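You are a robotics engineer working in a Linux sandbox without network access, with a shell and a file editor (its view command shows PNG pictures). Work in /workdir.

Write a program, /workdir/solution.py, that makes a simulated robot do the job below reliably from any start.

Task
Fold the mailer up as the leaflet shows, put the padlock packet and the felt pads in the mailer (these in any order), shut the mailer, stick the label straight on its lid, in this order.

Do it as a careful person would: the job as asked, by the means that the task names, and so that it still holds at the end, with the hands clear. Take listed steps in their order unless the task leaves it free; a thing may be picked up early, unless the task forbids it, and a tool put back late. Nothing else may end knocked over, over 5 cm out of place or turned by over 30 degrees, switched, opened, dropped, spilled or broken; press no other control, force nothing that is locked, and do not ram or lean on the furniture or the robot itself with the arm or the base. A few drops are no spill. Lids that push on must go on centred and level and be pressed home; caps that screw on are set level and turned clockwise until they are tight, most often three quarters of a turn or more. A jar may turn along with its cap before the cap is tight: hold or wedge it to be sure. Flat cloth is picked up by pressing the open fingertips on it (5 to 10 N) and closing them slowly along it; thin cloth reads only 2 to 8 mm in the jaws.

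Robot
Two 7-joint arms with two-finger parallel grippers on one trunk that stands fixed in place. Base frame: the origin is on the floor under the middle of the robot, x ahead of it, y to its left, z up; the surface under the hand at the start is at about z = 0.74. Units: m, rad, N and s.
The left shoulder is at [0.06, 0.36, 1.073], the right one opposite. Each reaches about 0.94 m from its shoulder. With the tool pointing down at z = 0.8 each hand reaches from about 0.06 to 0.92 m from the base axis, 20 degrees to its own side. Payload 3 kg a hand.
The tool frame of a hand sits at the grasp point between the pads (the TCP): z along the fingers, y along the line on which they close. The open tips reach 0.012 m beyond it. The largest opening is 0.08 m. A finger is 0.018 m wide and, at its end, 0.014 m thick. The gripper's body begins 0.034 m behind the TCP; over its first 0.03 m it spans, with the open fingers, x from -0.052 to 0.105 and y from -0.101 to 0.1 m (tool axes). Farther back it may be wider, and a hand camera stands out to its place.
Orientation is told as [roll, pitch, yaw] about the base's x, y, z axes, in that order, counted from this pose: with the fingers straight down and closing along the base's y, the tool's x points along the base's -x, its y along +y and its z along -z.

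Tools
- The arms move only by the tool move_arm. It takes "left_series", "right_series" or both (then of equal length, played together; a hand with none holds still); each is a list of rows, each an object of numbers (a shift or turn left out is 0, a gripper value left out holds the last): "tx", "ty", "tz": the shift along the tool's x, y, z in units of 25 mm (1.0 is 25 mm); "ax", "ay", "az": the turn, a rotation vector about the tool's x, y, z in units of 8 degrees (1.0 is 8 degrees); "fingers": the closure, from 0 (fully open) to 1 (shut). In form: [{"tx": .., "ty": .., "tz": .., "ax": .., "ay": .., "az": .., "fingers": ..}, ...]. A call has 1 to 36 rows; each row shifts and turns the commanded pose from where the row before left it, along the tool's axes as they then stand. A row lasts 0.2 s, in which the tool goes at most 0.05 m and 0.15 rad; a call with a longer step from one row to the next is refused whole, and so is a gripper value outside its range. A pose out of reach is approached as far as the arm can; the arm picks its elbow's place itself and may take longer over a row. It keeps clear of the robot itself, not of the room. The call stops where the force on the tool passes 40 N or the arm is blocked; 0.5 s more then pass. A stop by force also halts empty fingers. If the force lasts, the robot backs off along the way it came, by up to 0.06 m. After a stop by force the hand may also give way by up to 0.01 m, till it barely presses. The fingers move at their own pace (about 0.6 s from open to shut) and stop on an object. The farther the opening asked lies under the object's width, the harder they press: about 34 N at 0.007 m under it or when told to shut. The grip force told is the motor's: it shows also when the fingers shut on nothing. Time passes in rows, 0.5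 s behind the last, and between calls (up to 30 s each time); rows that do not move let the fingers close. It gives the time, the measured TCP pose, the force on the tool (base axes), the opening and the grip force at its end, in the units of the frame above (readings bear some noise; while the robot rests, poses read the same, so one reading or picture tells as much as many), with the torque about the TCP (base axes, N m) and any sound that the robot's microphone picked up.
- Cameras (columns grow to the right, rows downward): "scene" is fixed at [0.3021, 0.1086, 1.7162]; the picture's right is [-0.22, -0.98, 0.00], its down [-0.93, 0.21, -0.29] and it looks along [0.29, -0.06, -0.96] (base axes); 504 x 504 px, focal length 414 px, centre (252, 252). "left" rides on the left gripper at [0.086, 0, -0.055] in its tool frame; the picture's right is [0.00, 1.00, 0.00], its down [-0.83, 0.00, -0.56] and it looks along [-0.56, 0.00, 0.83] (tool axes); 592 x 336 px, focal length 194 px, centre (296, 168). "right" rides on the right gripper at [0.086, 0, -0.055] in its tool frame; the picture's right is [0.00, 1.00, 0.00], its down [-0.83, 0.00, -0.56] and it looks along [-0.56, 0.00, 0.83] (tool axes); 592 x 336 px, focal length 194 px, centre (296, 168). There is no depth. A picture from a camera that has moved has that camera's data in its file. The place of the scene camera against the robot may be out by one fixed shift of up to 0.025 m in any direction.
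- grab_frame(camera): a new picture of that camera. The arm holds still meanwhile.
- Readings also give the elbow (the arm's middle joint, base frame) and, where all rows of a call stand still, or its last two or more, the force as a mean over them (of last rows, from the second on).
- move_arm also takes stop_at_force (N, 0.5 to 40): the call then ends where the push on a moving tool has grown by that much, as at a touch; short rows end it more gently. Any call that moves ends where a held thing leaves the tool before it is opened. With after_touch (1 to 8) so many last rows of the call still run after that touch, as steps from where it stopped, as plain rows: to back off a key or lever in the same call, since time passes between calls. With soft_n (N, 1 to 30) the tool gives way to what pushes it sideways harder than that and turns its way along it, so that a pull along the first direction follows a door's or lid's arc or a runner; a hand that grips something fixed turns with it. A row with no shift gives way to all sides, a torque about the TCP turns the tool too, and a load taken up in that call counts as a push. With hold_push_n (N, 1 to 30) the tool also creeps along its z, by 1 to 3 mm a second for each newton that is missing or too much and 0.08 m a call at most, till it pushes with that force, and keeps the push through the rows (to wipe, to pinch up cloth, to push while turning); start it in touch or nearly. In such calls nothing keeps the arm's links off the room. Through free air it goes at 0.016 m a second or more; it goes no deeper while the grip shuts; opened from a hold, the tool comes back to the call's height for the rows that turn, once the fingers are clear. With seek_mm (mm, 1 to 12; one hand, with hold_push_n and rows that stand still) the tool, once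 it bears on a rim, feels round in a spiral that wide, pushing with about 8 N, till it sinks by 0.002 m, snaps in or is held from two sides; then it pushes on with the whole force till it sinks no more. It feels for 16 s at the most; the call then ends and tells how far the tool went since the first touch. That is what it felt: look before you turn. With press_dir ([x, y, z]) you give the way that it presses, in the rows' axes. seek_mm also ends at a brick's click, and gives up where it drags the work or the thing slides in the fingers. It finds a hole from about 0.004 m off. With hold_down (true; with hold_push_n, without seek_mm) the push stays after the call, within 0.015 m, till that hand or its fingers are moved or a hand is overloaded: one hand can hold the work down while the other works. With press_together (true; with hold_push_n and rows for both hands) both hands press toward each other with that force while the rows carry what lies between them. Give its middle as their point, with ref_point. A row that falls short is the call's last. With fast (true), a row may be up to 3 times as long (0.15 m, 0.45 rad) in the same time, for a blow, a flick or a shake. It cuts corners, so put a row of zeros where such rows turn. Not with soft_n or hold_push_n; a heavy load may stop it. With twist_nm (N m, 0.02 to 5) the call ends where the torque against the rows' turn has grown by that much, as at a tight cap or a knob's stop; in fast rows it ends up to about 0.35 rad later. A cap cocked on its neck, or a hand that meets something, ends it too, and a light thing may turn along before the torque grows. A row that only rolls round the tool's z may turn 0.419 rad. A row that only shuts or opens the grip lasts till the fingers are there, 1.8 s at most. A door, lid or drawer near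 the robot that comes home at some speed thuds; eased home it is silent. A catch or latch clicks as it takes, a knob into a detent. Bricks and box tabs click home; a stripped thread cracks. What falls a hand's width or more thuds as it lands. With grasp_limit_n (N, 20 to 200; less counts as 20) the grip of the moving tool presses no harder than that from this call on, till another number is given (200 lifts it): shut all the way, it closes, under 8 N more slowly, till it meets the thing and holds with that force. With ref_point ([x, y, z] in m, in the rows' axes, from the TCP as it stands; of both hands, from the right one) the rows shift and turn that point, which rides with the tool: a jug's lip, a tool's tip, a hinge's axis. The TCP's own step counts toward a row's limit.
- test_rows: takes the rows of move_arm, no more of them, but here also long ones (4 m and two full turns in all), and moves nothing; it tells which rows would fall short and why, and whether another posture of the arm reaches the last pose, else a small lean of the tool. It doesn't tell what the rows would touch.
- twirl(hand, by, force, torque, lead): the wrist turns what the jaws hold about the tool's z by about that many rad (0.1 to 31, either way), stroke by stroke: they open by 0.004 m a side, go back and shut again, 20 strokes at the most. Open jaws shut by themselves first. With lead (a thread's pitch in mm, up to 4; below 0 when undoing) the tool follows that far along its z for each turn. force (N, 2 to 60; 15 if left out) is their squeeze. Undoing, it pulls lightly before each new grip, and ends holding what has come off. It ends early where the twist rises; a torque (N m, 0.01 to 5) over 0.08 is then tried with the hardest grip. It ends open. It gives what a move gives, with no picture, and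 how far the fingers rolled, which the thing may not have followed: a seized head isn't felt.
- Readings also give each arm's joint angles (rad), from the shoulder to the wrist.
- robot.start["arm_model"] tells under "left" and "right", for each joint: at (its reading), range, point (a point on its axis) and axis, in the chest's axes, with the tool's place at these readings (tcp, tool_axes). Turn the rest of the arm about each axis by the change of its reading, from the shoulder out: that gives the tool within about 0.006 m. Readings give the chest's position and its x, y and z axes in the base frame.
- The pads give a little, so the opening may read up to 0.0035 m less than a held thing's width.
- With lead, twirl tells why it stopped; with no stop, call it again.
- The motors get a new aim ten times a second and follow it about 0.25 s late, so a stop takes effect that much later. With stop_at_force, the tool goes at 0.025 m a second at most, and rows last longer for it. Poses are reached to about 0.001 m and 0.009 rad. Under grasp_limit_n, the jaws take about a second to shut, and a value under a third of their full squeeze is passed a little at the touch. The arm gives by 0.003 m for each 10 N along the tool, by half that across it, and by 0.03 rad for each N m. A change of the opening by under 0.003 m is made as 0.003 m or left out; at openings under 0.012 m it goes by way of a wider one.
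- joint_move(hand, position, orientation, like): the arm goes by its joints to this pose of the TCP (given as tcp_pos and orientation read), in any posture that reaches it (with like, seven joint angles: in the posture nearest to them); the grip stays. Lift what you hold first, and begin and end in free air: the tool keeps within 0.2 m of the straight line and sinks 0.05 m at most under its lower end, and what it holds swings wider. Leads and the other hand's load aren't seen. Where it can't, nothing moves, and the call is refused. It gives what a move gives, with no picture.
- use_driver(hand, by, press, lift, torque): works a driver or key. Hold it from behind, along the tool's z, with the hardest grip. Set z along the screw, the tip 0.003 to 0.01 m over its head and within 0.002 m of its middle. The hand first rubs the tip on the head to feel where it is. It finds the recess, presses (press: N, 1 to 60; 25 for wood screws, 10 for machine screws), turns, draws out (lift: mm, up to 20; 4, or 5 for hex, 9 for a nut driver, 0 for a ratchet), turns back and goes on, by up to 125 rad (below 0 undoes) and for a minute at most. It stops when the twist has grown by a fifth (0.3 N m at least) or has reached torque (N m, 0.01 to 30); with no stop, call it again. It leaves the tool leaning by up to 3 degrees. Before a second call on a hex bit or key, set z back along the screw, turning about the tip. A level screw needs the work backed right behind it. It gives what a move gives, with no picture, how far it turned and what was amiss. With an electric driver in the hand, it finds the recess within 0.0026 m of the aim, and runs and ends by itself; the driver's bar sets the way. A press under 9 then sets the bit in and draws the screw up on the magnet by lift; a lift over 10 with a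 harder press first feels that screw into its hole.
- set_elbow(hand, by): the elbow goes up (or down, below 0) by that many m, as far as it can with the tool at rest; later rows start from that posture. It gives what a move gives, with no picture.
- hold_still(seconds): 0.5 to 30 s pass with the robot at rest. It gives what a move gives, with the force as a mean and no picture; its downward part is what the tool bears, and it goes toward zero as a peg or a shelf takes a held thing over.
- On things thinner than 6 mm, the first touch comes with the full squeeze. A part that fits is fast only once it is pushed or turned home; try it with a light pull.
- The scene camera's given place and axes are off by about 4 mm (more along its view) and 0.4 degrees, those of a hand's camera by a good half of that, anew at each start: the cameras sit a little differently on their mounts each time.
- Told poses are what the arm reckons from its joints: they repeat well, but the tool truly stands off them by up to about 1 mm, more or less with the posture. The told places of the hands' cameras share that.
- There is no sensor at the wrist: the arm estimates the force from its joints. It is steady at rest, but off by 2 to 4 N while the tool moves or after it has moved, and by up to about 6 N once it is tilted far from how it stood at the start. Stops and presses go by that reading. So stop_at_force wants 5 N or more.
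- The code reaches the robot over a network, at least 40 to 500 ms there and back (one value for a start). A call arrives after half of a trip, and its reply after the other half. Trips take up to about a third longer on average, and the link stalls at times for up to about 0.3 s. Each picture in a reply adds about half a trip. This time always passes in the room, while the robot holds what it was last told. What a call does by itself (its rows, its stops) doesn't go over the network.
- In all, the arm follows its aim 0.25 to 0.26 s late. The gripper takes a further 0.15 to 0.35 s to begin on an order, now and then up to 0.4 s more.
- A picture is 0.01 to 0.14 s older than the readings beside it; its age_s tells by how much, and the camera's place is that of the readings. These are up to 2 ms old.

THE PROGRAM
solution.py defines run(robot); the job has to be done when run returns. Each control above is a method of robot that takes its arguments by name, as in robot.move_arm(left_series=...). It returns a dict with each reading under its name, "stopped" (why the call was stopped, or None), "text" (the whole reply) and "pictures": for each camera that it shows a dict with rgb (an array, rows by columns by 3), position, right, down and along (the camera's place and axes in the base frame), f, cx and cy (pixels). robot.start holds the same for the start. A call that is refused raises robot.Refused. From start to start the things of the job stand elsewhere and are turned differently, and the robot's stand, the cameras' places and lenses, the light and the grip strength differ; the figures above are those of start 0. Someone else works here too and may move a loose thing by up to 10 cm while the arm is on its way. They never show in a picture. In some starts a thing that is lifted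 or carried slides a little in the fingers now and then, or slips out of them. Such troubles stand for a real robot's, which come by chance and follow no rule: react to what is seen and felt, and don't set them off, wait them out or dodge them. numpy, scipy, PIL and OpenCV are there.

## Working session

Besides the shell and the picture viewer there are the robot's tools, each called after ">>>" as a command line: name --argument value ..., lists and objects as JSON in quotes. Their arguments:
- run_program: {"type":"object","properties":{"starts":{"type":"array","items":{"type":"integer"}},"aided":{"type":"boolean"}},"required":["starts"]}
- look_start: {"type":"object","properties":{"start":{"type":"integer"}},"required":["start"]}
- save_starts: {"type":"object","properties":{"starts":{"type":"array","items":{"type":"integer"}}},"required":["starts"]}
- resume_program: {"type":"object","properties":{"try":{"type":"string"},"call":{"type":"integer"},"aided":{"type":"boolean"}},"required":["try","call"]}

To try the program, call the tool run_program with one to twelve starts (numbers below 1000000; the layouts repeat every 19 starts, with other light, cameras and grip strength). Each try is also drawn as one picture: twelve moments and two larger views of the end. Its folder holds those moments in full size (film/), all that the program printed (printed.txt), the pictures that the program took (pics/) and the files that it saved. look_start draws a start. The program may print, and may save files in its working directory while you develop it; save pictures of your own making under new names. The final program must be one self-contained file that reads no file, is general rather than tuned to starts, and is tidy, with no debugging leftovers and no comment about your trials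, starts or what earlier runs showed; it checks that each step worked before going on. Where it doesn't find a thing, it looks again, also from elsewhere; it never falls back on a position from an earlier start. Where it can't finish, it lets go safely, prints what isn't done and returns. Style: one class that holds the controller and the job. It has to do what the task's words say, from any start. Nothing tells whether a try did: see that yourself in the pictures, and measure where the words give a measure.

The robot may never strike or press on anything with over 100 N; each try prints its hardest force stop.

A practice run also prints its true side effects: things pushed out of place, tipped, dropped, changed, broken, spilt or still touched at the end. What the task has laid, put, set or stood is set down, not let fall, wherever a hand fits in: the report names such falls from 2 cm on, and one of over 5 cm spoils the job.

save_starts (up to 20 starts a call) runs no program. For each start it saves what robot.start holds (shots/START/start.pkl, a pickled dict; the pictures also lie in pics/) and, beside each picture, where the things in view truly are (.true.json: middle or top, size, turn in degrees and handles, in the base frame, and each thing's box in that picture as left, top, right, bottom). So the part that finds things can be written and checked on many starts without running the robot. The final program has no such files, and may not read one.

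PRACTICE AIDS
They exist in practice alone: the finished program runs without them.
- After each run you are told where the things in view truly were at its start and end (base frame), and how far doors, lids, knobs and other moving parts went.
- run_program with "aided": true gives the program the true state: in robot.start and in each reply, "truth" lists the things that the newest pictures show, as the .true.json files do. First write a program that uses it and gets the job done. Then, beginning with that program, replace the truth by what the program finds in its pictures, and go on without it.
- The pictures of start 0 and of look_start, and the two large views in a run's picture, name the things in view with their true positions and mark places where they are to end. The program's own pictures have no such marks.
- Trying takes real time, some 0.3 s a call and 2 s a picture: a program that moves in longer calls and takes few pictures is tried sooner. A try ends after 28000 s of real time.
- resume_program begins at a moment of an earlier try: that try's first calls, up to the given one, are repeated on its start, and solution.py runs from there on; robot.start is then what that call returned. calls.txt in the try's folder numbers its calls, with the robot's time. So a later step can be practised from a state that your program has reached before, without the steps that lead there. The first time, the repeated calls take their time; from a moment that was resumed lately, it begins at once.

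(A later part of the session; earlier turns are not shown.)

```bash
cd /workdir && sed -n 1,520p job.py
```

```text
"""Fold a roll-end mailer, pack it, shut it and label it.

Lengths are in mm and angles in degrees, in the bench frame: u to the robot's right, v away from it,
w up from the table. A place is (u, v, yaw). A hand's pose is (u, v, w, azimuth, pitch, roll): the
azimuth is where its camera sits, a positive pitch leans the hand toward the camera.
Moves are written for the right hand; side -1 mirrors them for the left.
"""
import re

import cv2
import numpy as np
from scipy.ndimage import map_coordinates
from scipy.optimize import least_squares, minimize
from scipy.spatial.transform import Rotation

LEFT, RIGHT = -1, 1
HAND = {LEFT: 'left', RIGHT: 'right'}
TO_BENCH = np.array([[0., -1, 0], [1, 0, 0], [0, 0, 1]])
TABLE = np.array([0, 0, 0.74])
TIP = 12.4
SAFE = 280.
LID, LABEL = 66., 20.
OPEN, SHUT = 80., 0.
ELBOW_UP = (0., 0., 0.3, 2.4, 0.1, 0.9, 0.2)
ELBOW_IN = (-0.5, -0.8, 1.1, 2.7, 0.85, 1., -0.1)
ELBOW_OUT = (-1.3, 0.9, 1.85, 2.6, -1., 1.2, 1.3)
WRIST_OVER = (-1.3, 1., 1.1, 2.5, -2.3, 0.4, 1.5)
SIZES = {'padlock packet': (48, 75, 22), 'felt pads': (45, 80, 18), 'label': (60, 85, 0)}


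def cos(a):
    return np.cos(np.radians(a))


def sin(a):
    return np.sin(np.radians(a))


def turn(axis, angle):
    return cv2.Rodrigues(np.radians(angle) * np.asarray(axis, float))[0]


def axes(pose):
    """The tool's axes, as columns."""
    return Rotation.from_euler('ZYX', pose[3:6], degrees=True).as_matrix() * [1, -1, -1]


def pose_at(point, azimuth, pitch=0., roll=0., spot=(0, 0, 0)):
    """The pose that brings a spot of the tool to a point."""
    pose = np.array([*point, azimuth, pitch, roll], float)
    pose[:3] -= axes(pose) @ spot
    return pose


def shifted(pose, u=0., v=0., w=0.):
    return pose + np.array([u, v, w, 0, 0, 0])


def swung(pose, point, axis, angle):
    """A pose turned about an axis through a point."""
    spin = turn(axis, angle)
    angles = Rotation.from_matrix(spin @ axes(pose) * [1, -1, -1]).as_euler('ZYX', degrees=True)
    angles[0] += 360 * np.round((pose[3] - angles[0]) / 360)
    return np.r_[point + spin @ (pose[:3] - point), angles]


def placed(pose, place, side=RIGHT):
    """A pose given in a place's frame (mirrored for the left side), in the bench frame."""
    u, v, w, azimuth, pitch, roll = pose
    if side == LEFT:
        u, azimuth, roll = -u, -180 - azimuth, -roll
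    c, s = cos(place[2]), sin(place[2])
    return np.array([place[0] + c * u - s * v, place[1] + s * u + c * v, w, azimuth + place[2], pitch, roll])


def blank_panels():
    """name: (parent, point on the crease, crease axis, outline) of the flat blank."""
    def both(half):
        return half + [(-u, v) for u, v in half[::-1]]

    panels = {
        'base': (None, (0, 59), (-1, 0), both([(98.3, -59), (98.3, 59)])),
        'front wall': ('base', (0, -59), (-1, 0), both([(95, -121.7), (95, -59)])),
        'back wall': ('base', (0, 59), (1, 0), both([(95, 59), (95, 121.9)])),
        'lid': ('back wall', (0, 121.9), (1, 0), both([(87.2, 121.9), (87.2, 236.6)])),
        'tuck flap': ('lid', (0, 236.6), (1, 0),
                      both([(82.5, 236.6), (82.5, 271.5), (79.5, 282.5), (71.5, 290.5), (60.5, 293.5)])),
    }
    ear = [(95, 62.5), (145, 63), (149, 66.5), (149, 104), (124, 118.5), (95, 120)]
    wing = [(87.2, 124), (103, 129), (117, 139), (131, 156), (141, 175), (141, 212), (87.2, 230)]
    for side, name in HAND.items():
        for part, parent, outline in (
                ('front ear', 'front wall', [(u, -v) for u, v in ear]),
                ('back ear', 'back wall', ear),
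                ('lid wing', 'lid', wing),
                ('outer wall', 'base', [(98.3, -60.5), (161.2, -60.5), (161.2, 60.5), (98.3, 60.5)]),
                ('wall top', name + ' outer wall', [(161.2, -56.5), (168.1, -56.5), (168.1, 56.5), (161.2, 56.5)]),
                ('inner wall', name + ' wall top', [(168.1, -56.5), (229, -53), (229, 53), (168.1, 56.5)])):
            panels[f'{name} {part}'] = (parent, (side * outline[0][0], 0), (0, -side),
                                        [(side * u, v) for u, v in outline])
    return panels


PANELS = blank_panels()
SLABS = {name: np.array([(*corner, w) for corner in panel[3] for w in (0, 3)]) for name, panel in PANELS.items()}
RIMS = {name: np.array([(*point, w) for a, b in zip(panel[3], np.roll(panel[3], 1, axis=0)) for w in (0, 3)
                        for point in np.linspace(a, b, int(np.linalg.norm(a - b) / 5) + 1, endpoint=False)])
        for name, panel in PANELS.items()}
HOLD = pose_at((64, -59, 53), 0, 20)
ABOVE_CORNER = pose_at((210, 80, 230), 45, -15)
ASIDE = pose_at((230, 20, 240), 0)


def panel_frames(place, folds):
    """name: (rotation, shift) that carry the flat blank's points to the bench frame."""
    frames, table = {}, (turn((0, 0, 1), place[2]), np.array([place[0], place[1], 0.]))
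    for name, (parent, point, axis, _) in PANELS.items():
        outer, shift = frames.get(parent, table)
        fold, point = turn((*axis, 0), folds.get(name, 0.)), np.array([*point, 1.5])
        frames[name] = outer @ fold, shift + outer @ (point - fold @ point)
    return frames


def relative_pose(pose, place):
    c, s = cos(place[2]), sin(place[2])
    u, v = pose[:2] - place[:2]
    return np.array([c * u + s * v, c * v - s * u, pose[2], pose[3] - place[2], *pose[4:]])


# ---- pictures

def bench(point):
    return TO_BENCH @ (np.asarray(point) - TABLE) * 1000


def project(picture, points):
    """Column and row of bench points."""
    local = (points - bench(picture['position'])) @ TO_BENCH @ np.c_[picture['right'], picture['down'], picture['along']]
    return picture['f'] * local[..., :2] / np.maximum(local[..., 2:], 10) + (picture['cx'] - 0.5, picture['cy'] - 0.5)


def on_level(picture, height):
    """The (u, v) that each pixel sees at a height."""
    rows, columns = np.indices(picture['rgb'].shape[:2]) + 0.5
    rays = np.dstack([(columns - picture['cx']) / picture['f'], (rows - picture['cy']) / picture['f'], np.ones(rows.shape)])
    rays = rays @ np.array([picture['right'], picture['down'], picture['along']]) @ TO_BENCH.T
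    eye = bench(picture['position'])
    return eye[:2] + rays[..., :2] * (height - eye[2]) / np.minimum(rays[..., 2:], -1e-3)


def tints(picture):
    """Per pixel: red over blue and green over both, as logarithms counted from the grey table, and brightness."""
    red, green, blue = np.log(np.moveaxis(picture['rgb'], 2, 0).astype(np.float32) + 4)
    warm = cv2.GaussianBlur(red - blue, (0, 0), 0.7)
    counts, levels = np.histogram(warm, np.arange(-0.3, 0.43, 0.02))
    grey = abs(warm - levels[np.convolve(counts, (1, 2, 3, 2, 1), 'same').argmax()]) < 0.06
    layers = warm, cv2.GaussianBlur(green - (red + blue) / 2, (0, 0), 0.7), green
    return [layer - np.median(layer[grey]) for layer in layers]


def top_view(layer, picture, height, us, vs):
    """A layer of a picture on a level grid, rows along v; nan where the picture does not reach."""
    grid = project(picture, np.dstack(np.broadcast_arrays(us, vs[:, None], height))).astype(np.float32)
    return cv2.remap(layer.astype(np.float32), grid, None, cv2.INTER_LINEAR, borderValue=np.nan)


def footprints(picture, mask, levels, us, vs):
    """The outlines of the solid things in a mask that stand between two levels."""
    found = np.uint8(np.all([top_view(mask, picture, level, us, vs) > 0.5 for level in levels], axis=0))
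    blobs = cv2.findContours(found, cv2.RETR_EXTERNAL, cv2.CHAIN_APPROX_NONE)[0]
    return [np.c_[us[blob[:, 0, 0]], vs[blob[:, 0, 1]]] for blob in blobs if cv2.contourArea(blob) * (us[1] - us[0]) ** 2 > 900]


def dark_thing(picture, side, height, edge):
    """Points that outline the order board (left) or the label feeder (right)."""
    warm, _, light = tints(picture)
    solid = np.uint8(((light < -0.55) & (warm < 0.2)) | (warm < -0.4) | (warm > 1.2))
    solid = cv2.morphologyEx(cv2.morphologyEx(solid, cv2.MORPH_OPEN, np.ones((3, 3))), cv2.MORPH_CLOSE, np.ones((7, 7)))
    return np.concatenate(footprints(picture, solid, (0, height), side * np.arange(100, 560, 3.), np.arange(edge + 30, 850, 3.))
                          + [np.zeros((0, 2))])


def find_thing(picture, name, support, near, reach):
    """The place of a packet or the label (long side along its v) and how far its size is off, or None."""
    warm, green, light = tints(picture)
    mask = np.uint8({'padlock packet': (warm > 0.9) & (green > 0.28), 'felt pads': warm < -0.35,
                     'label': (light > 0.22) & (abs(warm) < 0.25)}[name])
    for blob in cv2.findContours(cv2.morphologyEx(mask, cv2.MORPH_CLOSE, np.ones((5, 5))), cv2.RETR_EXTERNAL, cv2.CHAIN_APPROX_NONE)[0]:
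        cv2.fillConvexPoly(mask, cv2.convexHull(blob), 1)
    *size, height = SIZES[name]
    grid = np.arange(-reach, reach, reach / 200)
    found = []
    for outline in footprints(picture, mask, (support, support + height), near[0] + grid, near[1] + grid):
        middle, sides, angle = cv2.minAreaRect(np.float32(outline))
        found.append((np.array([*middle, (angle + 90 * (sides[0] < sides[1])) % 180 - 90]), np.abs(np.sort(sides) - size).max()))
    return min(found, key=lambda item: item[1], default=(None, np.inf))


def table_edge(pictures):
    """The v where the grey top begins."""
    levels = np.arange(150, 451, 2.)
    votes = np.zeros(len(levels))
    for picture in pictures:
        warm, _, light = tints(picture)
        top = top_view((abs(warm) < 0.17) & (light > -0.8), picture, 0, np.arange(-450, 451, 4.), levels)
        for k in range(1, 5):
            votes[k:-k] += np.nansum(top[2 * k:] - top[:-2 * k], axis=1)
    return levels[votes.argmax()]


def card_evidence(picture, edge):
    """Per pixel: 1 for brown card, -1 for grey table, 0 for anything else and beyond the table."""
    warm, green, light = tints(picture)
    evidence = np.clip((warm - 0.23) / 0.15, -1, 1)
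    evidence[(warm > 0.85) | (warm < -0.15) | (abs(green) > 0.13) | ((light < -0.7) & (evidence < 0))] = 0
    evidence[on_level(picture, 0)[..., 1] < edge + 6] = 0
    return evidence


def silhouette(picture, place, folds):
    mask = np.zeros(picture['rgb'].shape[:2], np.uint8)
    for name, (rotation, shift) in panel_frames(place, folds).items():
        corners = project(picture, SLABS[name] @ rotation.T + shift)
        cv2.fillConvexPoly(mask, cv2.convexHull(np.int32(corners * 16)), 1, shift=4)
    return mask


def remounted(picture, error):
    """The picture with its camera shifted and turned along its own axes."""
    frame = np.c_[picture['right'], picture['down'], picture['along']]
    return {**picture, 'position': picture['position'] + frame @ error[:3] / 1000,
            **dict(zip(('right', 'down', 'along'), (frame @ turn(error[3:], 1)).T))}


def cover_card(pictures, place, folds, free=(), reach=0.):
    """The place and folds whose silhouette covers the card seen best, and the share of it that is card."""
    def masks(guess):
        return [silhouette(picture, guess[:3], {**folds, **dict(zip(free, guess[3:]))}) for picture in pictures]

    def misfit(guess):
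        return -sum(cv2.sumElems(cv2.copyTo(picture['card'], mask))[0] for picture, mask in zip(pictures, masks(guess)))

    best = np.r_[place, [folds[name] for name in free]].astype(float)
    if reach:
        steps = np.arange(-reach, reach + 1, 50.)
        best = min((best + np.r_[u, v, yaw, np.zeros(len(free))] for u in steps for v in steps for yaw in (-24, 0, 24)), key=misfit)
    for size in (16., 6.):
        simplex = best + np.r_[[np.zeros(len(best))], size * np.diag([1, 1, 0.4] + [0.7] * len(free))]
        best = minimize(misfit, best, method='Nelder-Mead', options={'initial_simplex': simplex, 'xatol': 0.1 * size, 'fatol': 1e9}).x
    inside = np.concatenate([picture['card'][mask > 0] for picture, mask in zip(pictures, masks(best))])
    return best[:3], {**folds, **dict(zip(free, best[3:]))}, (inside > 0).sum() / max((inside != 0).sum(), 2000)


def trace_card(pictures, place, folds, free=(), trim=False):
    """Draw the mailer's outline onto the edges seen: its place, its folds and, if asked, each camera's mount error."""
    def unpack(guess):
        errors = guess[3 + len(free):].reshape(-1, 6) * (2.5, 2.5, 5, 0.25, 0.25, 0.25)
        return (place + guess[:3] * (20, 20, 5), {**folds, **{name: folds[name] + 10 * x for name, x in zip(free, guess[3:])}},
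                dict(zip(HAND, errors)))

    def outlines(guess):
        *shape, errors = unpack(guess)
        rims = np.concatenate([RIMS[name] @ rotation.T + shift for name, (rotation, shift) in panel_frames(*shape).items()])
        views = [remounted(picture, errors[picture['side']]) if trim else picture for picture in pictures]
        return [(view, project(view, rims).T[::-1]) for view in views]

    def misfit(guess):
        return np.concatenate([guess / 2] + [map_coordinates(seen, pixels[:, used], order=1, mode='nearest')
                                             for (_, pixels), (seen, used) in zip(outlines(guess), marks)])

    guess = np.zeros(3 + len(free) + 12 * trim)
    for blur in (5., 3., 2., 1.2):
        marks, near = [], np.ones((int(4 * blur) + 1,) * 2)
        for view, pixels in outlines(guess):
            card = view['card']
            border = ((cv2.erode(silhouette(view, *unpack(guess)[:2]), None) == 0) & (cv2.blur(abs(card), near.shape) > 0.6)
                      & (cv2.dilate(card, near) > 0.9) & (cv2.erode(card, near) < -0.9))
            marks.append((cv2.GaussianBlur(card, (0, 0), blur), map_coordinates(border, pixels, order=0)))
        guess = least_squares(misfit, guess, loss='cauchy', f_scale=0.4, max_nfev=12).x
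    return unpack(guess)


class Trouble(Exception):
    """A step did not work."""


class Packer:
    TO_FRONT = [pose_at((170, -20, 110), 15, -5), pose_at((120, -85, 70), 50, -12)]

    def __init__(self, robot):
        self.robot = robot
        self.reply = robot.start
        self.aim = {side: np.array([0, 0, 0, -90., 0, 0]) for side in HAND}
        for side in HAND:
            self.aim[side] = self.measured(side)
        self.told = dict(self.aim)
        self.box = None
        self.folds = {}
        self.loose = set()
        self.edge = 0.
        self.share = 0.
        self.around = {}
        self.mount = {side: np.zeros(6) for side in HAND}

    # ---- motion

    def measured(self, side):
        name = HAND[side]
        tool = TO_BENCH @ Rotation.from_euler('xyz', self.reply[name + '_orientation']).as_matrix() * [-1, 1, -1]
        angles = Rotation.from_matrix(tool * [1, -1, -1]).as_euler('ZYX', degrees=True)
        angles[0] += 360 * np.round((self.aim[side][3] - angles[0]) / 360)
        return np.r_[TO_BENCH @ (self.reply[name + '_tcp_pos'] - TABLE) * 1000, angles]

    def force(self, side):
        return TO_BENCH @ self.reply[HAND[side] + '_ft_force']

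    def gap(self, side):
        return self.reply[HAND[side] + '_finger_gap'] * 1000

    def play(self, goals, step, options):
        """Send the rows to a list of goals {side: (pose, opening)}; tells how many goals were reached."""
        stations, now = [], dict(self.told)
        for index, goal in enumerate(goals):
            changes = {side: pose - now[side] for side, (pose, _) in goal.items()}
            count = int(np.ceil(max(max(np.linalg.norm(change[:3]) / step, np.linalg.norm(change[3:]) / 7.5, 1)
                                    for change in changes.values())))
            stations += [(index, {side: (now[side] + changes[side] * k / count, goal[side][1]) for side in goal})
                         for k in range(1, count + 1)]
            now = {side: pose for side, (pose, _) in goal.items()}
        for first in range(0, len(stations), 36):
            series = {HAND[side] + '_series': [] for side in now}
            for _, station in stations[first:first + 36]:
                for side, (pose, opening) in station.items():
                    tool = axes(self.told[side])
                    shift = tool.T @ (pose - self.told[side])[:3] / 25
                    spin = Rotation.from_matrix(tool.T @ axes(pose)).as_rotvec(degrees=True) / 8
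                    row = dict(zip(('tx', 'ty', 'tz', 'ax', 'ay', 'az'), map(float, (*shift, *spin))))
                    if opening is not None:
                        row['fingers'] = float(1 - opening / OPEN)
                    series[HAND[side] + '_series'].append(row)
                    self.told[side] = pose
            self.reply = self.robot.move_arm(**series, **options)
            short = re.search(r'out of reach.*?row (\d+)', self.reply['text'])
            if short or self.reply['stopped']:
                for side in HAND if 'limit' in str(self.reply['stopped']) else now:
                    self.told[side] = self.measured(side)
                row = short or re.search(r'row (\d+)', self.reply['stopped'])
                index = stations[min(first + (int(row[1]) if row else 36), len(stations)) - 1][0]
                return index + bool(short)
        return len(goals)

    def goals(self, paths, wait):
        """Paths {side: [pose or (pose, opening), ...]} as a list of goals; the hands' aims become their ends."""
        goals = [{} for _ in range(max(map(len, paths.values())) + round(wait / 0.2))]
        for side, path in paths.items():
            opening = None
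            for index, goal in enumerate(goals):
                item = path[min(index, len(path) - 1)]
                goal[side] = self.aim[side], opening = item if isinstance(item, tuple) else (item, opening)
        return goals

    def move(self, paths, step=35., wait=0., **options):
        """Lead the hands through their paths, going on after a jolt."""
        goals = self.goals(paths, wait)
        for _ in range(4):
            strayed = {side: (self.aim[side], None) for side in HAND
                       if side not in paths and not np.allclose(self.told[side], self.aim[side])}
            if strayed:
                self.play([strayed], 5., {})
            goals = goals[self.play(goals, step, options):]
            if not goals:
                return
        raise Trouble('the arm is held up')

    def push(self, side, path, step=35., wait=0.):
        """Follow a path in the mailer's frame; if the hand is stopped, go back the way it came."""
        way = [self.aim[side]] + self.on_box(side, path)
        done = self.play(self.goals({side: way[1:]}, wait), step, {})
        if done < len(path):
            self.move({side: way[done::-1]})
        return done >= len(path)

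    def on_box(self, side, path):
        """A path written for the right hand in the mailer's frame, as that side's path in the bench frame."""
        return [(placed(item[0], self.box, side), item[1]) if isinstance(item, tuple) else placed(item, self.box, side)
                for item in path]

    def work(self, side, path, **options):
        return self.move({side: self.on_box(side, path)}, **options)

    def both(self, path, **options):
        self.move({side: self.on_box(side, path) for side in HAND}, **options)

    def rest(self, seconds):
        self.reply = self.robot.hold_still(seconds=seconds)

    def press(self, side, point, azimuth, pitch, force=19., card=3., hover=40.):
        """Press both open fingertips on flat card at a point of the mailer."""
        touch = pose_at((*point, card - 1.2), azimuth, pitch, spot=(9 * np.sign(pitch), 0, TIP))
        self.work(side, [(shifted(touch, w=hover), OPEN), shifted(touch, w=5)])
        self.work(side, [shifted(touch, w=-0.3 * force)], step=3.)

    def feel(self, side, depth):
        """Go down by a depth, or until something is touched."""
        self.play(self.goals({side: [shifted(self.aim[side], w=-depth)]}, 0.), 4., {'stop_at_force': 8.})
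        self.aim[side] = self.told[side] = np.r_[self.aim[side][:2], self.measured(side)[2], self.aim[side][3:]]

    def lift(self, side, height):
        pose = self.aim[side].copy()
        self.move({side: [shifted(pose, w=4), shifted(pose, w=9), shifted(pose, w=height - pose[2])]})

    def swing(self, side, pose, posture=ELBOW_OUT, place=None):
        """Rise above everything, go by the joints to a pose with the arm near a posture, and come down to it."""
        place = self.box if place is None else place
        like = [*posture[:6], posture[6] - np.radians(pose[3] + 90 + side * place[2])]
        pose = placed(np.array(pose, float), place, side)
        tool = TO_BENCH.T @ axes(pose) * [-1, 1, -1]
        for height in (SAFE, SAFE + 50, SAFE + 100):
            if self.aim[side][2] < height - 20:
                self.move({side: [shifted(self.aim[side], w=height - self.aim[side][2])]}, step=45.)
            above = shifted(pose, w=max(0, height - pose[2]))
            try:
                self.reply = self.robot.joint_move(hand=HAND[side], position=list(TO_BENCH.T @ above[:3] / 1000 + TABLE),
                                                   orientation=list(Rotation.from_matrix(tool).as_euler('xyz')), like=like)
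            except self.robot.Refused:
                continue
            self.aim[side] = self.told[side] = above
            break
        if not np.allclose(self.aim[side], pose):
            self.move({side: [above, pose]}, step=45.)

    def release(self, side, opening=50.):
        """Open the fingers and draw back along them."""
        pose = self.aim[side]
        self.move({side: [(pose, opening)] * 4 + [shifted(pose, *(-60 * axes(pose)[:, 2]))]})

    def drag(self, side, goal, gain=1.):
        """Slide the mailer, which the hand holds, to a place."""
        grip = relative_pose(self.aim[side], self.box)
        self.move({side: [placed(grip, self.box + (goal - self.box) * gain * k / 8) for k in range(1, 9)]}, step=6.)
        self.box = goal

    # ---- looking

    def picture(self, side):
        picture = remounted(self.robot.grab_frame(camera=HAND[side])['pictures'][HAND[side]], self.mount[side])
        return {**picture, 'side': side, 'card': card_evidence(picture, self.edge)}

    def survey(self):
        """Find the table's edge, the blank and what stands around it, and trim the cameras on the blank."""
        for attempt in range(4):
            for side in HAND:
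                self.swing(side, (200, 470 + 30 * attempt, 440, -90, -15, 0), ELBOW_UP, (0, 0, 0))
            high = [self.picture(side) for side in HAND]
            self.edge = table_edge(high)
            for picture in high:
                picture['card'] = card_evidence(picture, self.edge)
            place, _, share = cover_card(high, (0, self.edge + 150, 0), {}, reach=100)
            if share < 0.75:
                continue
            for side in HAND:
                self.swing(side, ABOVE_CORNER, place=place)
            near = [self.picture(side) for side in HAND]
            self.box = cover_card(near, place, {})[0]
            if np.all(abs(self.box - place) < (12, 12, 2)):
                break
        else:
            raise Trouble('the blank is not found')
        self.box, _, self.mount = trace_card(high + near, self.box, {}, trim=True)
        high = [remounted(picture, self.mount[picture['side']]) for picture in high]
        self.edge = table_edge(high)
        self.around = {side: dark_thing(picture, side, height, self.edge) for side, picture, height in zip(HAND, high, (14, 72))}

    def look(self, *sides, held=False, unsure=()):
        """Find the mailer and its loose folds again; tells how far it is from where it was expected."""
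        pictures = [self.picture(side) for side in sides]
        place, folds, self.share = cover_card(pictures, self.box, self.folds, unsure)
        if self.share < 0.7 and not held:
            place, folds, self.share = cover_card(pictures, self.box, self.folds, unsure, reach=100)
        place, folds, _ = trace_card(pictures, place, folds, sorted(self.loose))
        if held:
            place[1:] = self.box[1:]
        if len(sides) == 2:
            self.folds = folds
        moved = np.linalg.norm((place - self.box) * (1, 1, 2))
        self.box = place
        return moved

    def expect(self, folds, loose=True):
        """Note what folds should be by now; loose ones are measured at each look."""
        self.folds.update(folds)
        self.loose = self.loose | set(folds) if loose else self.loose - set(folds)

    def free_place(self, wish, rows, needs):
        """The place near a wish, at one of the given v, where the areas needed are clear of board and feeder.

        needs: {side: [(u as far as, v from, v to), ...]} in the mailer's frame.
        """
        def cost(place):
            clear = 25.
            for side, areas in needs.items():
                u, v = (self.around[side] - place).T
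                for extent, front, back in areas:
                    clear = np.min(np.max([side * u - extent, front - v, v - back], axis=0), initial=clear)
            return np.linalg.norm(np.subtract(place, wish)) - 8 * clear
        return np.array([*min(((u, v) for u in range(-160, 161, 10) for v in rows), key=cost), 0.])

    # ---- walls

    def slide_to_edge(self):
        """Push the blank by the corners behind its side walls until it lies square and its front wall overhangs."""
        flat = [(232, -60, 60), (150, -122, 122), (142, 122, 235)]
        goal = self.free_place((40, self.edge), [self.edge + 97], {LEFT: flat, RIGHT: flat + [(190, 60, 130)]})
        corner = pose_at((158.8, 68, 0.6), 40, -23, spot=(-9, 0, TIP))
        for _ in range(5):
            self.both([(ABOVE_CORNER, SHUT)])
            if self.look(LEFT, RIGHT) > 25:
                continue
            if np.all(abs(self.box - goal) < (15, 6, 2)):
                return
```

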